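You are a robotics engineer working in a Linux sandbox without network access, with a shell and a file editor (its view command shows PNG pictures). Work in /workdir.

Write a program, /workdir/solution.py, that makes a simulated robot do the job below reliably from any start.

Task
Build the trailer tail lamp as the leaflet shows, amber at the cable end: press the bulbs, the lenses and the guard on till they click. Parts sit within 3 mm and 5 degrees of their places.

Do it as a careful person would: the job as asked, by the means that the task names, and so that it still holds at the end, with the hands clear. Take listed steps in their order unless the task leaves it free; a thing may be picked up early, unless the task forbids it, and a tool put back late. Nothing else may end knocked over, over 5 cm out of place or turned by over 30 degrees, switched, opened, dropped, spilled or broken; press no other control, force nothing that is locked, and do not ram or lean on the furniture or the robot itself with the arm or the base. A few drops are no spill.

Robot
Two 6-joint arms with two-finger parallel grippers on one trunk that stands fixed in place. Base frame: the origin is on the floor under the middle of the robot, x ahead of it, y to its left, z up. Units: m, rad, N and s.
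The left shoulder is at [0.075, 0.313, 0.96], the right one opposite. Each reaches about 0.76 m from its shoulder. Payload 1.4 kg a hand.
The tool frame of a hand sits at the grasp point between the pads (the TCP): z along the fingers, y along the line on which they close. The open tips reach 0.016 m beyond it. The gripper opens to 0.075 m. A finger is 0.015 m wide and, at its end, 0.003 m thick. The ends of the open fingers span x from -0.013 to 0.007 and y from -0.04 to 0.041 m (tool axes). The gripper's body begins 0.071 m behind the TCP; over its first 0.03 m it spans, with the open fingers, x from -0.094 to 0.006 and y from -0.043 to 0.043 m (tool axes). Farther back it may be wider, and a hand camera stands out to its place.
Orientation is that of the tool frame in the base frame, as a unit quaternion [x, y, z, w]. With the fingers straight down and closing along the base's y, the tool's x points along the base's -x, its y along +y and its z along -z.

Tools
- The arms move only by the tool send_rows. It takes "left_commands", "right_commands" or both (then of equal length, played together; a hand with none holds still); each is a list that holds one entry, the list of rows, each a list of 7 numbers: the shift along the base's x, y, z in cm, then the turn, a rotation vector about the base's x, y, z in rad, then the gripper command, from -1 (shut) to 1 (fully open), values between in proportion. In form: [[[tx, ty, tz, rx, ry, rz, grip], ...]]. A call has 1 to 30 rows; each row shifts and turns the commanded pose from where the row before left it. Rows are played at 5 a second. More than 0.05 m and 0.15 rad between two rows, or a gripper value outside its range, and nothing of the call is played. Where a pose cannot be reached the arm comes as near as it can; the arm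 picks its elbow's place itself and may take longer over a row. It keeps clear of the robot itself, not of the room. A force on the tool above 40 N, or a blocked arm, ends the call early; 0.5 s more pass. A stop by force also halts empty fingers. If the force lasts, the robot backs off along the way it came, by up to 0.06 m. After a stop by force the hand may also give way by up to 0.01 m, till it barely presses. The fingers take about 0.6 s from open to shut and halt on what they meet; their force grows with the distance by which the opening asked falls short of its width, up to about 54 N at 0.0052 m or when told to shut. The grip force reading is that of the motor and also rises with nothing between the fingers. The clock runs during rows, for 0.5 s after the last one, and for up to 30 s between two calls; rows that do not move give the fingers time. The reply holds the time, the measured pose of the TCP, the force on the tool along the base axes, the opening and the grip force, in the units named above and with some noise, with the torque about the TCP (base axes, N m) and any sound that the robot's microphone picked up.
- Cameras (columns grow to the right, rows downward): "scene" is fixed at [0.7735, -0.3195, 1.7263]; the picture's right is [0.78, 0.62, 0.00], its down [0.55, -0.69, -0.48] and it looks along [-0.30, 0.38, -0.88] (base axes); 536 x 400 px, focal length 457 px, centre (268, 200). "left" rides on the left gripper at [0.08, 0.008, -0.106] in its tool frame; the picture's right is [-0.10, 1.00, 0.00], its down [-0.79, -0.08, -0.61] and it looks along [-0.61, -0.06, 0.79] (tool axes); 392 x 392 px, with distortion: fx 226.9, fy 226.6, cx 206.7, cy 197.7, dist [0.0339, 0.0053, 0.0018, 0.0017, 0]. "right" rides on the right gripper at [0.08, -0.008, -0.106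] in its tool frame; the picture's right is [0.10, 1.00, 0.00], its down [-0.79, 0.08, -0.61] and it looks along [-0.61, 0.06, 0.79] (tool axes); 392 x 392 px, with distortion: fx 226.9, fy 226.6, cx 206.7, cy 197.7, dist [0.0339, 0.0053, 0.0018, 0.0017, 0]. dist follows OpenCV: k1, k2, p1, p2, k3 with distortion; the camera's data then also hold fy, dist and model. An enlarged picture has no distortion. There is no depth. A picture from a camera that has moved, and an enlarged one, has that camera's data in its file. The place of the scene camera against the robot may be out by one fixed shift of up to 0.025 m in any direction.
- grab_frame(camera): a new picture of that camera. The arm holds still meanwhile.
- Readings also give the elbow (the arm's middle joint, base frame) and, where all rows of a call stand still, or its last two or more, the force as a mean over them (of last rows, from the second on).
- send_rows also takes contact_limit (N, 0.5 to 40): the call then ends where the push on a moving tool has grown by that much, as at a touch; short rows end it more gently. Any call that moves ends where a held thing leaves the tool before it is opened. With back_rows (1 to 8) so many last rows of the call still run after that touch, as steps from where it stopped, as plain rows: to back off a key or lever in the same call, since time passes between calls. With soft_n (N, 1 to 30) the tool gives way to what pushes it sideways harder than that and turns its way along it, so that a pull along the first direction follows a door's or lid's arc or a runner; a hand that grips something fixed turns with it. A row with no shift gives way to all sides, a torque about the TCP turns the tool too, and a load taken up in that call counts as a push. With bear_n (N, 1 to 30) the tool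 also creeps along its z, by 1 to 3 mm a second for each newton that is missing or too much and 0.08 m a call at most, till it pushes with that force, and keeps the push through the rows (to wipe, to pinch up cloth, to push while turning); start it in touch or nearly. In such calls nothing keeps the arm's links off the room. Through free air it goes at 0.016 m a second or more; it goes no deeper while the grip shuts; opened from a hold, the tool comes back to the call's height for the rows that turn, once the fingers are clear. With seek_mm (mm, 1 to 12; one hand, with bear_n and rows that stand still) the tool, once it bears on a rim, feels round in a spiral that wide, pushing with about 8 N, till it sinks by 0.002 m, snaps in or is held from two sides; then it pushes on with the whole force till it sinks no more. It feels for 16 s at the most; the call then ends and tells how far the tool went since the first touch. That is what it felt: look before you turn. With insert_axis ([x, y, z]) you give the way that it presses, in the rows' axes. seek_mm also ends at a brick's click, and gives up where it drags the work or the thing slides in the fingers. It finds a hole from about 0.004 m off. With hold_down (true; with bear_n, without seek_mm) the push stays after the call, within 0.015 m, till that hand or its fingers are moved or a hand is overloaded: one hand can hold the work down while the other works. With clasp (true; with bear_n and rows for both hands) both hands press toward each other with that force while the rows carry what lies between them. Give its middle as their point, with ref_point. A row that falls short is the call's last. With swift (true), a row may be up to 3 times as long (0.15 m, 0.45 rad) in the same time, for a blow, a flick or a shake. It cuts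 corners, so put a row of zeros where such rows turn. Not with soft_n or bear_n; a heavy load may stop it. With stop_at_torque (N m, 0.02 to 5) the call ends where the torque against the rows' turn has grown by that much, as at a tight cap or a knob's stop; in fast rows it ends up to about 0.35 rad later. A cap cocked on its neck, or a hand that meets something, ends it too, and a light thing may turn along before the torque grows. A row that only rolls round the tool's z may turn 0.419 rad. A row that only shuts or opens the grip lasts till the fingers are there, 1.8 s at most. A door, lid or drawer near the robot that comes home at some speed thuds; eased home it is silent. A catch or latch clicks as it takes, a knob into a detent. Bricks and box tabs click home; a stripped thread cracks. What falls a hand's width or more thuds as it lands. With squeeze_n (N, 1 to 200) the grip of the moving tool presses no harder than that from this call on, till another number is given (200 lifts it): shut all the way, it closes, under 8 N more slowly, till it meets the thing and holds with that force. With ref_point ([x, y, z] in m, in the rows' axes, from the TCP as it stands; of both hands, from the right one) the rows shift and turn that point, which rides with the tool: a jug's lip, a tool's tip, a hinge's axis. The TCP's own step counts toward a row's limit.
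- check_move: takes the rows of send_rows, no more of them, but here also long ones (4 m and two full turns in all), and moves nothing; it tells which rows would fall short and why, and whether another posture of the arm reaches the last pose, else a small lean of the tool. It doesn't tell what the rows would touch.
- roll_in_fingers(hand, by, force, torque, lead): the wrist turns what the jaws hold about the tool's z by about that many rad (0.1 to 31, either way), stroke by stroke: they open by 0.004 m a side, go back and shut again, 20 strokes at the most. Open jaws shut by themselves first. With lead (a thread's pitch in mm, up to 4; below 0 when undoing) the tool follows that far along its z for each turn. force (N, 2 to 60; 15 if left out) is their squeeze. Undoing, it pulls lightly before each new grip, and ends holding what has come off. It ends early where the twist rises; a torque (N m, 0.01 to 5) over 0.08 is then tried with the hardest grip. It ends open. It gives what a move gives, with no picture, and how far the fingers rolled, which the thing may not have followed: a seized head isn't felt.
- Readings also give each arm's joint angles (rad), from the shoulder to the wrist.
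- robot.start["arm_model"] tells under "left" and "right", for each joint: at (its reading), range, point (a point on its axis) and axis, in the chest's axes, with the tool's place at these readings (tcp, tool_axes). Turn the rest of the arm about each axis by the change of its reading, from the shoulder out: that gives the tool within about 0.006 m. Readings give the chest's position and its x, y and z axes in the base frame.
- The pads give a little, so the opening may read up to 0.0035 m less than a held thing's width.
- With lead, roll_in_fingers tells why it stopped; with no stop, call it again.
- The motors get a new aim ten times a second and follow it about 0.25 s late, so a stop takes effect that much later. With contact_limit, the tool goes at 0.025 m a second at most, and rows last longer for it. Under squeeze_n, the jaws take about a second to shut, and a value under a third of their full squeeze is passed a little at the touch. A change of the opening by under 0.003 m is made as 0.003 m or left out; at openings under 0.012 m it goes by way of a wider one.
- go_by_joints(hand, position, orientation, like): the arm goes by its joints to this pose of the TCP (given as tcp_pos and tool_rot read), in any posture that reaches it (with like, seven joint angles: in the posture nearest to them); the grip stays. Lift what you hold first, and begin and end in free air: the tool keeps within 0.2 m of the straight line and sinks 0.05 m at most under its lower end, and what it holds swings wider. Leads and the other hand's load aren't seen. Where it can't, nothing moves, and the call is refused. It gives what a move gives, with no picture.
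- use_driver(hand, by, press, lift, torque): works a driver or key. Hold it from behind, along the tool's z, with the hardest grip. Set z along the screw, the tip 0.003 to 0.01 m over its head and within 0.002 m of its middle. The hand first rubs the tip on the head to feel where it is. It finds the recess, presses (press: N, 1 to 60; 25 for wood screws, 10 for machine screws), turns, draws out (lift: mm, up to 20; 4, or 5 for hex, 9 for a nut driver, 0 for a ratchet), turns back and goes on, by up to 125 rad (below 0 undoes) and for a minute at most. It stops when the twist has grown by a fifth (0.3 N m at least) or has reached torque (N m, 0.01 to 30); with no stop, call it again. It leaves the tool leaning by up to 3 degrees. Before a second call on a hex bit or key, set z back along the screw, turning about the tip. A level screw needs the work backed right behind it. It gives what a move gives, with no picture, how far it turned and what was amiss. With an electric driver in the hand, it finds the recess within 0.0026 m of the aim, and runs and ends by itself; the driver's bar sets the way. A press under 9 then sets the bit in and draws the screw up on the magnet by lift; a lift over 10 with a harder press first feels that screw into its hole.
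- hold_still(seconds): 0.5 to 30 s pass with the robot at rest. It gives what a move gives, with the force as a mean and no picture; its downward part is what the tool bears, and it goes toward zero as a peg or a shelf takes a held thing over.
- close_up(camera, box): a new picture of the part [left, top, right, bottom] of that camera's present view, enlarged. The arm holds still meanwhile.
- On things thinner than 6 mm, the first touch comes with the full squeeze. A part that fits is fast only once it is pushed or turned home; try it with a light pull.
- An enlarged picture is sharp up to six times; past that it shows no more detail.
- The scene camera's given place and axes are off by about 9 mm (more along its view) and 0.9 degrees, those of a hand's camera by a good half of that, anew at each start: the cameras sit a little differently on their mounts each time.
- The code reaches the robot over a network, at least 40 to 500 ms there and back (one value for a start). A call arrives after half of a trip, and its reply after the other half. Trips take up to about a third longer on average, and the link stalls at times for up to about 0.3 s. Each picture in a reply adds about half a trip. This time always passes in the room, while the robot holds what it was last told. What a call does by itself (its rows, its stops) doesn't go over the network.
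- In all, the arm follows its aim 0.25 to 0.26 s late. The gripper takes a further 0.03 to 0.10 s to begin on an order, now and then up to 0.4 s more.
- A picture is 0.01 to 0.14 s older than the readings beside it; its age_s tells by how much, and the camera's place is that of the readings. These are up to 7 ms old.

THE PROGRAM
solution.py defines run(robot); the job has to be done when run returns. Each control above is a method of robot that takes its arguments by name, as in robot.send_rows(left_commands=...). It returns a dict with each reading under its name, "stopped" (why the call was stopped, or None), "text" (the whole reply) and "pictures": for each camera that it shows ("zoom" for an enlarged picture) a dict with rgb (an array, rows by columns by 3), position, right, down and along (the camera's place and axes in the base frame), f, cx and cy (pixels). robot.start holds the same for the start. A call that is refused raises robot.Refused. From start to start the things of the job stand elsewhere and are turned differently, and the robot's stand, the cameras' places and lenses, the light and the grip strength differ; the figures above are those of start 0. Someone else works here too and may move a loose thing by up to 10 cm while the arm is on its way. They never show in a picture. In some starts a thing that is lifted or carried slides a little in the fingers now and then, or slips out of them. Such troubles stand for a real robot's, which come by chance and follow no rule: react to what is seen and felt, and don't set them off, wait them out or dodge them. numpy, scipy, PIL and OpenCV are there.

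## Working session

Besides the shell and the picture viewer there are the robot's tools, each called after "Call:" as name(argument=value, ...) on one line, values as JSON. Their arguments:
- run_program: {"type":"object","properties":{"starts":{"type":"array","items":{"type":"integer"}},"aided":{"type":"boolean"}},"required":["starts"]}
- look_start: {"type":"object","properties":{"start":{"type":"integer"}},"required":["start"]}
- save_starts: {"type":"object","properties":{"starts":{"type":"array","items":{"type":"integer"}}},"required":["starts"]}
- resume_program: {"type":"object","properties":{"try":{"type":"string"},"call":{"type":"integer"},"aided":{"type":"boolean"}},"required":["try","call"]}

Start 0 reads:
time_s: 0.0
left_tcp_pos: [0.2325, 0.4914, 1.0159]
left_tool_rot: [-0.001, 1.0, 0.004, -0.001]
left_contact_force: [-0.3, 0.0, 0.2]
left_wrist_torque: [0.02, -0.01, 0.04]
left_width: 0.0749
left_grip_force: 0.0
left_joint angles: [-0.719, 0.068, 0.0, 1.613, 1.456, 1.578, -0.717]
left_elbow: [0.0879, 0.325, 1.2229]
right_tcp_pos: [0.2846, -0.426, 0.9584]
right_tool_rot: [0.002, 1.0, -0.003, -0.003]
right_contact_force: [-1.1, 0.7, 0.4]
right_wrist_torque: [-0.02, 0.0, 0.0]
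right_width: 0.0749
right_grip_force: 0.2
right_joint angles: [-0.435, 0.101, 0.0, 1.806, 1.237, 1.58, -0.431]
right_elbow: [0.1019, -0.3202, 1.223]
chest position: [0.0001, -0.0001, 0.96]
chest axes: [[1.0, 0.0002, 0.0], [-0.0002, 1.0, 0.0], [0.0, 0.0, 1.0]]
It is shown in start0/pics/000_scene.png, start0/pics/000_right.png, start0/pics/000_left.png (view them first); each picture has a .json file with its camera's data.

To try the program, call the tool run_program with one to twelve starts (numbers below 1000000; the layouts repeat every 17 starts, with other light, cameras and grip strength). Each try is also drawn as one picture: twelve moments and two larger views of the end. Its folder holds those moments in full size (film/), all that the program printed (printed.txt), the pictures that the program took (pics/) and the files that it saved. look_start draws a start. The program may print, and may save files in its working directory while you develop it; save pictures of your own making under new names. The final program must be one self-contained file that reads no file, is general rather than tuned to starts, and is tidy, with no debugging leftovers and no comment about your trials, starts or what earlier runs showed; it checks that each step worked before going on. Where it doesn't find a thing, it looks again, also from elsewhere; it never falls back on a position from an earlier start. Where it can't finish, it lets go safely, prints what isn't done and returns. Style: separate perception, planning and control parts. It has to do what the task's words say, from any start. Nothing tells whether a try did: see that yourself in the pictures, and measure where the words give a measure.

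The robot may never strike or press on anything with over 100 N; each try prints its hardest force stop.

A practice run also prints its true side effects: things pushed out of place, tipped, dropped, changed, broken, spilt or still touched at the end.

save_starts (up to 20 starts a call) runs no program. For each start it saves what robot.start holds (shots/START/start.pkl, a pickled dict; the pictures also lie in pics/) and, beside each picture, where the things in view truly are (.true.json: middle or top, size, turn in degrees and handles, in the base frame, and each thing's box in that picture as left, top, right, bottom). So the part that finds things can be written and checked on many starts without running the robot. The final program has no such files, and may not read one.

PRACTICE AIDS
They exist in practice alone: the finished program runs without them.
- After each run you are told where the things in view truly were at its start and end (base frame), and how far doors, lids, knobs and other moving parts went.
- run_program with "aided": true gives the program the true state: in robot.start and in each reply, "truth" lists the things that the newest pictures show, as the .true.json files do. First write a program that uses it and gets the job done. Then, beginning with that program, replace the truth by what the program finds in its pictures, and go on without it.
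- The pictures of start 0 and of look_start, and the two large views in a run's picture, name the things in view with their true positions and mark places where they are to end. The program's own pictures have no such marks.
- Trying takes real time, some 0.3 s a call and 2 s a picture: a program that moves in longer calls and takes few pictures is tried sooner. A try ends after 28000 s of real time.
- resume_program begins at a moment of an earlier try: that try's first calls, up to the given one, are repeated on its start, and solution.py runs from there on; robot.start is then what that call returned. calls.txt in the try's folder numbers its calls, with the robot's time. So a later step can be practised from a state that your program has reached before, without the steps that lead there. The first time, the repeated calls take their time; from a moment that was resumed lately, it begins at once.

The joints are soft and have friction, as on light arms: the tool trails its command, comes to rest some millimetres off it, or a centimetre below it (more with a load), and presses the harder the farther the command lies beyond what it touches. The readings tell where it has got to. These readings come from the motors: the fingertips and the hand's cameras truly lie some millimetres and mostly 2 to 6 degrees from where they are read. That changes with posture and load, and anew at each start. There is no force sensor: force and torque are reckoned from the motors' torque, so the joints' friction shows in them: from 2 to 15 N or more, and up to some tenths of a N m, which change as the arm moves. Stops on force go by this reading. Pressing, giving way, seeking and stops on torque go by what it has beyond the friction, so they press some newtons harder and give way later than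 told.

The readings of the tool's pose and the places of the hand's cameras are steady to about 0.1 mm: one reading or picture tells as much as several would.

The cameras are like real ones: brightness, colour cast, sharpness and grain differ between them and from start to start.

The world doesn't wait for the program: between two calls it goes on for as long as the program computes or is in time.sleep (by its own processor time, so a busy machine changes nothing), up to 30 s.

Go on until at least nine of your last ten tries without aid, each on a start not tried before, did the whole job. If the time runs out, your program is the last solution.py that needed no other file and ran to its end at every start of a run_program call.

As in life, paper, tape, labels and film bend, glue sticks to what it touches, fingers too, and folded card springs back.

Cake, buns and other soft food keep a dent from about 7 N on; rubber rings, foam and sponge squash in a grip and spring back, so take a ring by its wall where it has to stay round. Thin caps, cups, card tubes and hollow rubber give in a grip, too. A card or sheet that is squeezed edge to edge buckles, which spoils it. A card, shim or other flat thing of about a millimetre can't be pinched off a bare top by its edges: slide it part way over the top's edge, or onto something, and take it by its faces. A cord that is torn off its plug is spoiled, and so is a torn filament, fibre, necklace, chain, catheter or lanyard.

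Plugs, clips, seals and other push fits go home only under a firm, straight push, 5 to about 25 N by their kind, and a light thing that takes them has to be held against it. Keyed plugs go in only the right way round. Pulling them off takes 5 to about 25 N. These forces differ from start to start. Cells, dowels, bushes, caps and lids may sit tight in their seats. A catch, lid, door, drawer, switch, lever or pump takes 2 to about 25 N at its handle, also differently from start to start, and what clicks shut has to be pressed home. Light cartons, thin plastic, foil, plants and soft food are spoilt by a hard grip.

```bash
cd /workdir; ls -laR . | head -50; cat start0/pics/*.json; nproc; python3 -c "import cv2, scipy, numpy; print(cv2.__version__, scipy.__version__, numpy.__version__)"
```

```text
.:
total 16
drwxr-xr-x  4 agent agent 4096 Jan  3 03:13 .
drwxr-xr-x 22 root  root  4096 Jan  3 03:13 ..
drwxr-xr-x  2 agent agent 4096 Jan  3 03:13 pics
drwxr-xr-x  3 agent agent 4096 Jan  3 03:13 start0

./pics:
total 8
drwxr-xr-x 2 agent agent 4096 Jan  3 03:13 .
drwxr-xr-x 4 agent agent 4096 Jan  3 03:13 ..

./start0:
total 12
drwxr-xr-x 3 agent agent 4096 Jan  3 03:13 .
drwxr-xr-x 4 agent agent 4096 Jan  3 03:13 ..
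drwxr-xr-x 2 agent agent 4096 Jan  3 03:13 pics

./start0/pics:
total 808
drwxr-xr-x 2 agent agent   4096 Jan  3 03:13 .
drwxr-xr-x 3 agent agent   4096 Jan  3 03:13 ..
-rw-r--r-- 1 agent agent    276 Jan  1  1970 000_left.json
-rw-r--r-- 1 agent agent 232402 Jan  1  1970 000_left.png
-rw-r--r-- 1 agent agent    274 Jan  1  1970 000_right.json
-rw-r--r-- 1 agent agent 209207 Jan  1  1970 000_right.png
-rw-r--r-- 1 agent agent    195 Jan  1  1970 000_scene.json
-rw-r--r-- 1 agent agent 356734 Jan  1  1970 000_scene.png
{"position": [0.1531, 0.4989, 1.1227], "right": [0.0958, 0.9954, 0.0084], "down": [0.7879, -0.0811, 0.6104], "along": [0.6083, -0.0519, -0.7919], "f": 226.9, "cx": 206.7, "cy": 197.7, "fy": 226.6, "dist": [0.0339, 0.0053, 0.0018, 0.0017, 0], "model": "radial", "age_s": 0.037}{"position": [0.206, -0.4333, 1.0642], "right": [-0.094, 0.9956, -0.006], "down": [0.7918, 0.0784, 0.6057], "along": [0.6035, 0.0522, -0.7956], "f": 226.9, "cx": 206.7, "cy": 197.7, "fy": 226.6, "dist": [0.0339, 0.0053, 0.0018, 0.0017, 0], "model": "radial", "age_s": 0.042}{"position": [0.7735, -0.3195, 1.7263], "right": [0.783, 0.622, 0.0], "down": [0.5455, -0.6867, -0.4805], "along": [-0.2989, 0.3763, -0.877], "f": 457.0, "cx": 268.0, "cy": 200.0, "age_s": 0.054}2
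4.12.0 1.16.1 2.3.5
```

View /workdir/start0/pics/000_scene.png

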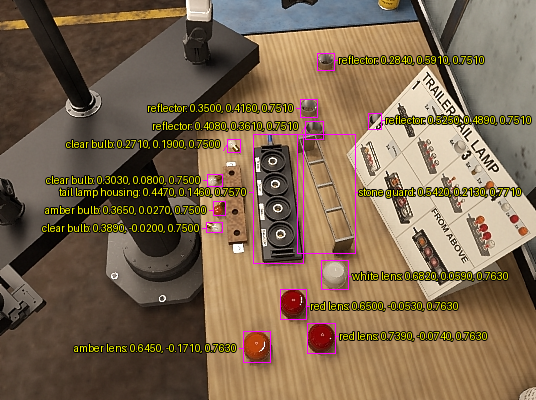

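View /workdir/start0/pics/000_right.png

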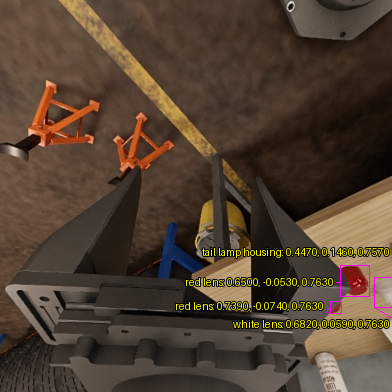

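View /workdir/start0/pics/000_left.png

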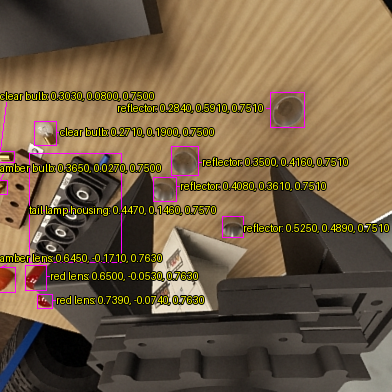

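Call:
save_starts(starts=[0,1,2,3,4,5,6,7,8,9,10,11,12,13,14,15,16])

```text
shots/0: start.pkl, pics/000_scene.true.json, pics/000_right.true.json, pics/000_left.true.json
shots/1: start.pkl, pics/000_scene.true.json, pics/000_right.true.json, pics/000_left.true.json
shots/2: start.pkl, pics/000_scene.true.json, pics/000_right.true.json, pics/000_left.true.json
shots/3: start.pkl, pics/000_scene.true.json, pics/000_right.true.json, pics/000_left.true.json
shots/4: start.pkl, pics/000_scene.true.json, pics/000_right.true.json, pics/000_left.true.json
shots/5: start.pkl, pics/000_scene.true.json, pics/000_right.true.json, pics/000_left.true.json
shots/6: start.pkl, pics/000_scene.true.json, pics/000_right.true.json, pics/000_left.true.json
shots/7: start.pkl, pics/000_scene.true.json, pics/000_right.true.json, pics/000_left.true.json
shots/8: start.pkl, pics/000_scene.true.json, pics/000_right.true.json, pics/000_left.true.json
shots/9: start.pkl, pics/000_scene.true.json, pics/000_right.true.json, pics/000_left.true.json
shots/10: start.pkl, pics/000_scene.true.json, pics/000_right.true.json, pics/000_left.true.json
shots/11: start.pkl, pics/000_scene.true.json, pics/000_right.true.json, pics/000_left.true.json
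shots/12: start.pkl, pics/000_scene.true.json, pics/000_right.true.json, pics/000_left.true.json
shots/13: start.pkl, pics/000_scene.true.json, pics/000_right.true.json, pics/000_left.true.json
shots/14: start.pkl, pics/000_scene.true.json, pics/000_right.true.json, pics/000_left.true.json
shots/15: start.pkl, pics/000_scene.true.json, pics/000_right.true.json, pics/000_left.true.json
shots/16: start.pkl, pics/000_scene.true.json, pics/000_right.true.json, pics/000_left.true.json
```

```bash
cd /workdir; cat > solution.py <<'EOF'
import numpy as np, pickle
def run(robot):
    s = robot.start
    print(s.keys())
    print(s['text'])
    print(s['arm_model'])
    print(s.get('truth'))
    for box in ([345,60,536,310],[400,60,536,200],[345,110,450,230],[380,180,500,305],[440,160,536,260],[195,130,310,270],[290,120,370,260],[235,255,355,370],[295,45,390,140],[200,160,260,260],[245,135,310,200],[245,200,310,270]):
        r = robot.close_up(camera='scene', box=box)
        print(r['text'])
        print({k:(v if k!='rgb' else v.shape) for k,v in r['pictures']['zoom'].items()})
EOF
```

```text
(no output)
```

Call:
run_program(starts=[0], aided=true)

```text
start 0: the program ran to its end; ended at 1 s after 12 calls; force stops 0; side effects: none; picture: runs/002_start0/film.png
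truly, at the start (base frame, m): tail lamp housing middle [0.447, 0.146, 0.757], turned -47.0 degrees; reflector middle [0.525, 0.489, 0.751], turned -58.0 degrees; reflector middle [0.284, 0.591, 0.751], turned 8.0 degrees; reflector middle [0.408, 0.361, 0.751], turned 56.0 degrees; reflector middle [0.35, 0.416, 0.751], turned 67.0 degrees; amber bulb middle [0.365, 0.027, 0.75], turned 163.0 degrees; amber lens middle [0.645, -0.171, 0.763], turned -83.0 degrees; clear bulb middle [0.271, 0.19, 0.75], turned -65.0 degrees; red lens middle [0.739, -0.074, 0.763], turned 46.0 degrees; clear bulb middle [0.389, -0.02, 0.75], turned -113.0 degrees; red lens middle [0.65, -0.053, 0.763], turned -137.0 degrees; clear bulb middle [0.303, 0.08, 0.75], turned 131.0 degrees; white lens middle [0.682, 0.059, 0.763], turned -64.0 degrees; stone guard middle [0.542, 0.213, 0.771], turned 143.0 degrees
truly, at the end (base frame, m): tail lamp housing middle [0.447, 0.146, 0.757], turned -47.0 degrees; reflector middle [0.525, 0.489, 0.751], turned -58.0 degrees; reflector middle [0.284, 0.591, 0.751], turned 8.0 degrees; reflector middle [0.408, 0.361, 0.751], turned 56.0 degrees; reflector middle [0.35, 0.416, 0.751], turned 67.0 degrees; amber bulb middle [0.365, 0.027, 0.75], turned 163.0 degrees; amber lens middle [0.645, -0.171, 0.763], turned -83.0 degrees; clear bulb middle [0.271, 0.19, 0.75], turned -65.0 degrees; red lens middle [0.739, -0.074, 0.763], turned 46.0 degrees; clear bulb middle [0.389, -0.02, 0.75], turned -113.0 degrees; red lens middle [0.65, -0.053, 0.763], turned -137.0 degrees; clear bulb middle [0.303, 0.08, 0.75], turned 131.0 degrees; white lens middle [0.682, 0.059, 0.763], turned -64.0 degrees; stone guard middle [0.542, 0.213, 0.771], turned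 143.0 degrees
89,  0.3763, -0.877 ]), 'f': 1462.4, 'cx': -282.4, 'cy': 64.0, 'age_s': 0.054, 'rgb': (400, 536, 3)}
4.00 times; it has an f, cx and cy of its own
{'position': array([ 0.7735, -0.3195,  1.7263]), 'right': array([0.783, 0.622, 0.   ]), 'down': array([ 0.5455, -0.6867, -0.4805]), 'along': array([-0.2989,  0.3763, -0.877 ]), 'f': 1828.0, 'cx': -536.0, 'cy': 160.0, 'age_s': 0.088, 'rgb': (400, 536, 3)}
2.86 times; it has an f, cx and cy of its own
{'position': array([ 0.7735, -0.3195,  1.7263]), 'right': array([0.783, 0.622, 0.   ]), 'down': array([ 0.5455, -0.6867, -0.4805]), 'along': array([-0.2989,  0.3763, -0.877 ]), 'f': 1305.7, 'cx': 312.3, 'cy': 200.0, 'age_s': 0.055, 'rgb': (400, 536, 3)}
2.86 times; it has an f, cx and cy of its own
{'position': array([ 0.7735, -0.3195,  1.7263]), 'right': array([0.783, 0.622, 0.   ]), 'down': array([ 0.5455, -0.6867, -0.4805]), 'along': array([-0.2989,  0.3763, -0.877 ]), 'f': 1305.7, 'cx': 90.9, 'cy': 228.6, 'age_s': 0.108, 'rgb': (400, 536, 3)}
3.48 times; it has an f, cx and cy of its own
{'position': array([ 0.7735, -0.3195,  1.7263]), 'right': array([0.783, 0.622, 0.   ]), 'down': array([ 0.5455, -0.6867, -0.4805]), 'along': array([-0.2989,  0.3763, -0.877 ]), 'f': 1589.5, 'cx': 174.1, 'cy': -191.3, 'age_s': 0.105, 'rgb': (400, 536, 3)}
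4.21 times; it has an f, cx and cy of its own
{'position': array([ 0.7735, -0.3195,  1.7263]), 'right': array([0.783, 0.622, 0.   ]), 'down': array([ 0.5455, -0.6867, -0.4805]), 'along': array([-0.2989,  0.3763, -0.877 ]), 'f': 1924.2, 'cx': -45.7, 'cy': 652.6, 'age_s': 0.061, 'rgb': (400, 536, 3)}
4.00 times; it has an f, cx and cy of its own
{'position': array([ 0.7735, -0.3195,  1.7263]), 'right': array([0.783, 0.622, 0.   ]), 'down': array([ 0.5455, -0.6867, -0.4805]), 'along': array([-0.2989,  0.3763, -0.877 ]), 'f': 1828.0, 'cx': 420.0, 'cy': 160.0, 'age_s': 0.068, 'rgb': (400, 536, 3)}
6.15 times; it has an f, cx and cy of its own
{'position': array([ 0.7735, -0.3195,  1.7263]), 'right': array([0.783, 0.622, 0.   ]), 'down': array([ 0.5455, -0.6867, -0.4805]), 'along': array([-0.2989,  0.3763, -0.877 ]), 'f': 2812.2, 'cx': 209.5, 'cy': 400.0, 'age_s': 0.102, 'rgb': (400, 536, 3)}
5.71 times; it has an f, cx and cy of its own
{'position': array([ 0.7735, -0.3195,  1.7263]), 'right': array([0.783, 0.622, 0.   ]), 'down': array([ 0.5455, -0.6867, -0.4805]), 'along': array([-0.2989,  0.3763, -0.877 ]), 'f': 2611.4, 'cx': 213.7, 'cy': 0.0, 'age_s': 0.078, 'rgb': (400, 536, 3)}
```

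```bash
cd /workdir; ls -R runs | head -60; head -c 9000 runs/002_start0/printed.txt; cat shots/0/pics/000_scene.true.json
```

```text
runs:
002_start0

runs/002_start0:
calls.txt
film
film.png
pics
printed.txt
solution.py

runs/002_start0/film:
00_0s.png
01_0s.png
02_0s.png
03_0s.png
04_0s.png
05_0s.png
06_1s.png
07_1s.png
08_1s.png
09_1s.png
10_1s.png
11_1s.png

runs/002_start0/pics:
000_left.json
000_left.png
000_right.json
000_right.png
000_scene.json
000_scene.png
001_zoom.json
001_zoom.png
002_zoom.json
002_zoom.png
003_zoom.json
003_zoom.png
004_zoom.json
004_zoom.png
005_zoom.json
005_zoom.png
006_zoom.json
006_zoom.png
007_zoom.json
007_zoom.png
008_zoom.json
008_zoom.png
009_zoom.json
009_zoom.png
010_zoom.json
010_zoom.png
011_zoom.json
011_zoom.png
012_zoom.json
012_zoom.png
dict_keys(['stopped', 'text', 'time_s', 'left_tcp_pos', 'left_tool_rot', 'left_contact_force', 'left_wrist_torque', 'left_width', 'left_grip_force', 'left_joint angles', 'left_elbow', 'right_tcp_pos', 'right_tool_rot', 'right_contact_force', 'right_wrist_torque', 'right_width', 'right_grip_force', 'right_joint angles', 'right_elbow', 'chest position', 'chest axes', 'truth', 'pictures', 'arm_model'])
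time_s: 0.0
left_tcp_pos: [0.2325, 0.4914, 1.0159]
left_tool_rot: [-0.001, 1.0, 0.004, -0.001]
left_contact_force: [-0.3, 0.0, 0.2]
left_wrist_torque: [0.02, -0.01, 0.04]
left_width: 0.0749
left_grip_force: 0.0
left_joint angles: [-0.719, 0.068, 0.0, 1.613, 1.456, 1.578, -0.717]
left_elbow: [0.0879, 0.325, 1.2229]
right_tcp_pos: [0.2846, -0.426, 0.9584]
right_tool_rot: [0.002, 1.0, -0.003, -0.003]
right_contact_force: [-1.1, 0.7, 0.4]
right_wrist_torque: [-0.02, 0.0, 0.0]
right_width: 0.0749
right_grip_force: 0.2
right_joint angles: [-0.435, 0.101, 0.0, 1.806, 1.237, 1.58, -0.431]
right_elbow: [0.1019, -0.3202, 1.223]
chest position: [0.0001, -0.0001, 0.96]
chest axes: [[1.0, 0.0002, 0.0], [-0.0002, 1.0, 0.0], [0.0, 0.0, 1.0]]
{'left': {'at': [-0.71925, 0.06772, 0.0, 1.61286, 1.4563, 1.57813, -0.71733], 'range': [[-2.58309, 3.01942], [-1.53589, 2.05949], [0.0, 0.0], [0.03491, 3.05433], [-1.53589, 1.53589], [0.03491, 3.10669], [-2.05949, 2.05949]], 'point': [[0.06, 0.3, -0.0409], [0.0751, 0.3132, 0.0], [0.0751, 0.3132, 0.0], [0.0885, 0.3249, 0.2634], [0.2766, 0.4897, 0.2962], [0.3066, 0.516, 0.2224], [0.2768, 0.4903, 0.1869]], 'axis': [[0.0, 0.0, -1.0], [-0.6588, 0.7523, 0.0], [0.0, 0.0, 0.0], [-0.6588, 0.7523, 0.0], [-0.6588, 0.7523, 0.0], [0.7523, 0.6588, 0.0049], [0.0011, -0.0087, 1.0]], 'slides': [False, False, False, False, False, False, False], 'tcp': [0.2327, 0.4913, 0.056], 'tool_axes': [[-1.0, -0.002, 0.0011], [-0.002, 1.0, 0.0087], [-0.0011, 0.0087, -1.0]]}, 'right': {'at': [-0.43476, 0.10071, 0.0, 1.80659, 1.23796, 1.57987, -0.43179], 'range': [[-2.58309, 3.01942], [-1.53589, 2.05949], [0.0, 0.0], [0.03491, 3.05433], [-1.53589, 1.53589], [0.03491, 3.10669], [-2.05949, 2.05949]], 'point': [[0.06, -0.3, -0.0409], [0.0781, -0.3084, 0.0], [0.0781, -0.3084, 0.0], [0.1022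, -0.3196, 0.2627], [0.3299, -0.4254, 0.2384], [0.3655, -0.4419, 0.1642], [0.3294, -0.4255, 0.1291]], 'axis': [[0.0, 0.0, 1.0], [0.4213, 0.9069, 0.0], [0.0, 0.0, 0.0], [0.4213, 0.9069, 0.0], [0.4213, 0.9069, 0.0], [-0.9069, 0.4213, 0.0037], [-0.0072, -0.0067, -1.0]], 'slides': [False, False, False, False, False, False, False], 'tcp': [0.2845, -0.4262, -0.0016], 'tool_axes': [[-1.0, 0.0031, 0.0071], [0.0031, 1.0, -0.0067], [-0.0072, -0.0067, -1.0]]}}
[{'name': 'tail lamp housing', 'centre': [0.447, 0.146, 0.757], 'size': [0.36, 0.094, 0.034], 'yaw': -47.0, 'tilt': 0, 'foot_top_z': [0.74, 0.774]}, {'name': 'reflector', 'centre': [0.525, 0.489, 0.751], 'size': [0.046, 0.046, 0.022], 'yaw': -58.0, 'tilt': 0, 'foot_top_z': [0.74, 0.762]}, {'name': 'reflector', 'centre': [0.284, 0.591, 0.751], 'size': [0.046, 0.046, 0.022], 'yaw': 8.0, 'tilt': 0, 'foot_top_z': [0.74, 0.762]}, {'name': 'reflector', 'centre': [0.408, 0.361, 0.751], 'size': [0.046, 0.046, 0.022], 'yaw': 56.0, 'tilt': 0, 'foot_top_z': [0.74, 0.762]}, {'name': 'reflector', 'centre': [0.35, 0.416, 0.751], 'size': [0.046, 0.046, 0.022], 'yaw': 67.0, 'tilt': 0, 'foot_top_z': [0.74, 0.762]}, {'name': 'amber bulb', 'centre': [0.365, 0.027, 0.75], 'size': [0.024, 0.024, 0.04], 'yaw': 163.0, 'tilt': 79, 'foot_top_z': [0.732, 0.769]}, {'name': 'amber lens', 'centre': [0.645, -0.171, 0.763], 'size': [0.056, 0.056, 0.046], 'yaw': -83.0, 'tilt': 0, 'foot_top_z': [0.74, 0.786]}, {'name': 'clear bulb', 'centre': [0.271, 0.19, 0.75], 'size': [0.024, 0.024, 0.04], 'yaw': -65.0, 'tilt': 79, 'foot_top_z': [0.732, 0.769]}, {'name': 'red lens', 'centre': [0.739, -0.074, 0.763], 'size': [0.056, 0.056, 0.046], 'yaw': 46.0, 'tilt': 0, 'foot_top_z': [0.74, 0.786]}, {'name': 'clear bulb', 'centre': [0.389, -0.02, 0.75], 'size': [0.024, 0.024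, 0.04], 'yaw': -113.0, 'tilt': 79, 'foot_top_z': [0.732, 0.769]}, {'name': 'red lens', 'centre': [0.65, -0.053, 0.763], 'size': [0.056, 0.056, 0.046], 'yaw': -137.0, 'tilt': 0, 'foot_top_z': [0.74, 0.786]}, {'name': 'clear bulb', 'centre': [0.303, 0.08, 0.75], 'size': [0.024, 0.024, 0.04], 'yaw': 131.0, 'tilt': 79, 'foot_top_z': [0.732, 0.769]}, {'name': 'white lens', 'centre': [0.682, 0.059, 0.763], 'size': [0.056, 0.056, 0.046], 'yaw': -64.0, 'tilt': 0, 'foot_top_z': [0.74, 0.786]}, {'name': 'stone guard', 'centre': [0.542, 0.213, 0.771], 'size': [0.297, 0.044, 0.062], 'yaw': 143.0, 'tilt': 0, 'foot_top_z': [0.74, 0.802]}]
1.60 times; it has an f, cx and cy of its own
{'position': array([ 0.7735, -0.3195,  1.7263]), 'right': array([0.783, 0.622, 0.   ]), 'down': array([ 0.5455, -0.6867, -0.4805]), 'along': array([-0.2989,  0.3763, -0.877 ]), 'f': 731.2, 'cx': 107.2, 'cy': 224.0, 'age_s': 0.057, 'rgb': (400, 536, 3)}
2.86 times; it has an f, cx and cy of its own
{'position': array([ 0.7735, -0.3195,  1.7263]), 'right': array([0.783, 0.622, 0.   ]), 'down': array([ 0.5455, -0.6867, -0.4805]), 'along': array([-0.2989,  0.3763, -0.877 ]), 'f': 1305.7, 'cx': -229.7, 'cy': 400.0, 'age_s': 0.081, 'rgb': (400, 536, 3)}
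3.33 times; it has an f, cx and cy of its own
{'position': array([ 0.7735, -0.3195,  1.7263]), 'right': array([0.783, 0.622, 0.   ]), 'down': array([ 0.5455, -0.6867, -0.4805]), 'along': array([-0.2989,  0.3763, -0.877 ]), 'f': 1523.3, 'cx': -163.7, 'cy': 300.0, 'age_s': 0.068, 'rgb': (400, 536, 3)}
3.20 times; it has an f, cx and cy of its own
{'position': array([ 0.7735, -0.3195,  1.7263]), 'right': array([0.783, 0.622, 0.   ]), 'down': array([ 0.5455, -0.6867, -0.4805]), 'along': array([-0.2989,  0.3763, -0.877 ]), 'f': 1462.4, 'cx': -282.4, 'cy': 64.0, 'age_s': 0.054, 'rgb': (400, 536, 3)}
4.00 times; it has an f, cx and cy of its own
{'position': array([ 0.7735, -0.3195,  1.7263]), 'right': array([0.783, 0.622, 0.   ]), 'down': array([ 0.5455, -0.6867, -0.4805]), 'along': array([-0.2989,  0.3763, -0.877 ]), 'f': 1828.0, 'cx': -536.0, 'cy': 160.0, 'age_s': 0.088, 'rgb': (400, 536, 3)}
2.86 times; it has an f, cx and cy of its own
{'position': array([ 0.7735, -0.3195,  1.7263]), 'right': array([0.783, 0.622, 0.   ]), 'down': array([ 0.5455, -0.6867, -0.4805]), 'along': array([-0.2989,  0.3763, -0.877 ]), 'f': 1305.7, 'cx': 312.3, 'cy': 200.0, 'age_s': 0.055, 'rgb': (400, 536, 3)}
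2.86 times; it has an f, cx and cy of its own
{'position': array([ 0.7735, -0.3195,  1.7263]), 'right': array([0.783, 0.622, 0.   ]), 'down': array([ 0.5455, -0.6867, -0.4805]), 'along': array([-0.2989,  0.3763, -0.877 ]), 'f': 1305.7, 'cx': 90.9, 'cy': 228.6, 'age_s': 0.108, 'rgb': (400, 536, 3)}
3.48 times; it has an f, cx and cy of its own
{'position': array([ 0.7735, -0.3195,  1.7263]), 'right': array([0.783, 0.622, 0.   ]), 'down': array([ 0.5455, -0.6867, -0.4805]), 'along': array([-0.2989,  0.3763, -0.877 ]), 'f': 1589.5, 'cx': 174.1, 'cy': -191.3, 'age_s': 0.105, 'rgb': (400, 536, 3)}
4.21 times; it has an f, cx and cy of its own
{'position': array([ 0.7735, -0.3195,  1.7263]), 'right': array([0.783, 0.622, 0.   ]), 'down': array([ 0.5455, -0.6867, -0.4805]), 'along': array([-0.2989,  0.3763, -0.877 ]), 'f': 1924.2, 'cx': -45.7, 'cy': 652.6, 'age_s': 0.061, 'rgb': (400, 536, 3)}
4.00 times; it has an f, cx and cy of its own
{'position': array([ 0.7735, -0.3195,  1.7263]), 'right': array([0.783, 0.622, 0.   ]), 'down': array([ 0.5455, -0.6867, -0.4805]), 'along': array([-0.2989,  0.3763, -0.877 ]), 'f': 1828.0, 'cx': 420.0, 'cy': 160.0, 'age_s': 0.068, 'rgb': (400, 536, 3)}
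6.15 times; it has an f, cx and cy of its own
{'position': array([ 0.7735, -0.3195,  1.7263]), 'right': array([0.783, 0.622, 0.   ]), 'down': array([ 0.5455, -0.6867, -0.4805]), 'along': array([-0.2989,  0.3763, -0.877 ]), 'f': 2812.2, 'cx': 209.5, 'cy': 400.0, 'age_s': 0.102, 'rgb': (400, 536, 3)}
5.71 times; it has an f, cx and cy of its own
{'position': array([ 0.7735, -0.3195,  1.7263]), 'right': array([0.783, 0.622, 0.   ]), 'down': array([ 0.5455, -0.6867, -0.4805]), 'along': array([-0.2989,  0.3763, -0.877 ]), 'f': 2611.4, 'cx': 213.7, 'cy': 0.0, 'age_s': 0.078, 'rgb': (400, 536, 3)}
{"time_s": 0.0, "things": [{"name": "tail lamp housing", "centre": [0.447, 0.146, 0.757], "size": [0.36, 0.094, 0.034], "yaw": -47.0, "tilt": 0, "foot_top_z": [0.74, 0.774], "box": [253, 134, 303, 263]}, {"name": "reflector", "centre": [0.525, 0.489, 0.751], "size": [0.046, 0.046, 0.022], "yaw": -58.0, "tilt": 0, "foot_top_z": [0.74, 0.762], "box": [368, 113, 381, 129]}, {"name": "reflector", "centre": [0.284, 0.591, 0.751], "size": [0.046, 0.046, 0.022], "yaw": 8.0, "tilt": 0, "foot_top_z": [0.74, 0.762], "box": [317, 53, 334, 70]}, {"name": "reflector", "centre": [0.408, 0.361, 0.751], "size": [0.046, 0.046, 0.022], "yaw": 56.0, "tilt": 0, "foot_top_z": [0.74, 0.762], "box": [305, 121, 323, 139]}, {"name": "reflector", "centre": [0.35, 0.416, 0.751], "size": [0.046, 0.046, 0.022], "yaw": 67.0, "tilt": 0, "foot_top_z": [0.74, 0.762], "box": [300, 99, 317, 117]}, {"name": "amber bulb", "centre": [0.365, 0.027, 0.75], "size": [0.024, 0.024, 0.04], "yaw": 163.0, "tilt": 79, "foot_top_z": [0.732, 0.769], "box": [213, 201, 225, 215]}, {"name": "amber lens", "centre": [0.645, -0.171, 0.763], "size": [0.056, 0.056, 0.046], "yaw": -83.0, "tilt": 0, "foot_top_z": [0.74, 0.786], "box": [243, 331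, 270, 362]}, {"name": "clear bulb", "centre": [0.271, 0.19, 0.75], "size": [0.024, 0.024, 0.04], "yaw": -65.0, "tilt": 79, "foot_top_z": [0.732, 0.769], "box": [227, 139, 240, 152]}, {"name": "red lens", "centre": [0.739, -0.074, 0.763], "size": [0.056, 0.056, 0.046], "yaw": 46.0, "tilt": 0, "foot_top_z": [0.74, 0.786], "box": [307, 323, 335, 353]}, {"name": "clear bulb", "centre": [0.389, -0.02, 0.75], "size": [0.024, 0.024, 0.04], "yaw": -113.0, "tilt": 79, "foot_top_z": [0.732, 0.769], "box": [206, 222, 222, 232]}, {"name": "red lens", "centre": [0.65, -0.053, 0.763], "size": [0.056, 0.056, 0.046], "yaw": -137.0, "tilt": 0, "foot_top_z": [0.74, 0.786], "box": [280, 289, 306, 319]}, {"name": "clear bulb", "centre": [0.303, 0.08, 0.75], "size": [0.024, 0.024, 0.04], "yaw": 131.0, "tilt": 79, "foot_top_z": [0.732, 0.769], "box": [207, 174, 222, 186]}, {"name": "white lens", "centre": [0.682, 0.059, 0.763], "size": [0.056, 0.056, 0.046], "yaw": -64.0, "tilt": 0, "foot_top_z": [0.74, 0.786], "box": [321, 260, 348, 289]}, {"name": "stone guard", "centre": [0.542, 0.213, 0.771], "size": [0.297, 0.044, 0.062], "yaw": 143.0, "tilt": 0, "foot_top_z": [0.74, 0.802], "box": [297, 134, 355, 253]}]}
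```

View /workdir/runs/002_start0/pics/001_zoom.png

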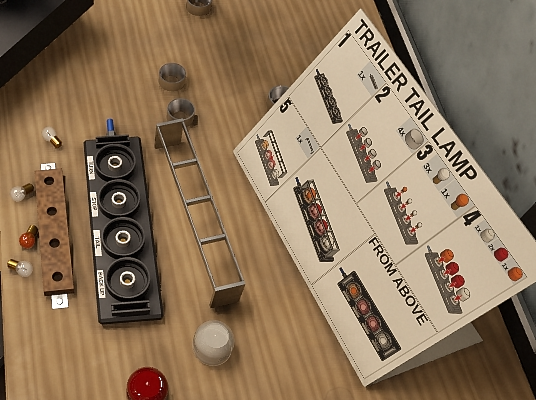

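```bash
cd /workdir; mkdir -p v; cat > mont.py <<'EOF'
import sys, cv2, numpy as np
def mont(files, out, cols=2, scale=1.0):
    ims=[cv2.imread(f) if isinstance(f,str) else f for f in files]
    ims=[cv2.resize(i,None,fx=scale,fy=scale,interpolation=cv2.INTER_CUBIC if scale>1 else cv2.INTER_AREA) for i in ims]
    h=max(i.shape[0] for i in ims); w=max(i.shape[1] for i in ims)
    rows=(len(ims)+cols-1)//cols
    M=np.zeros((rows*h,cols*w,3),np.uint8)
    for k,i in enumerate(ims):
        M[(k//cols)*h:(k//cols)*h+i.shape[0],(k%cols)*w:(k%cols)*w+i.shape[1]]=i
    cv2.imwrite(out,M)
if __name__=='__main__':
    mont(sys.argv[4:],sys.argv[1],int(sys.argv[2]),float(sys.argv[3]))
EOF
P=runs/002_start0/pics; python3 mont.py v/a.png 2 1.4 $P/00[2-5]_zoom.png;  python3 mont.py v/b.png 2 1.4 $P/00[6-9]_zoom.png; python3 mont.py v/c.png 2 1.4 $P/01[0-2]_zoom.png
```

```text
(no output)
```

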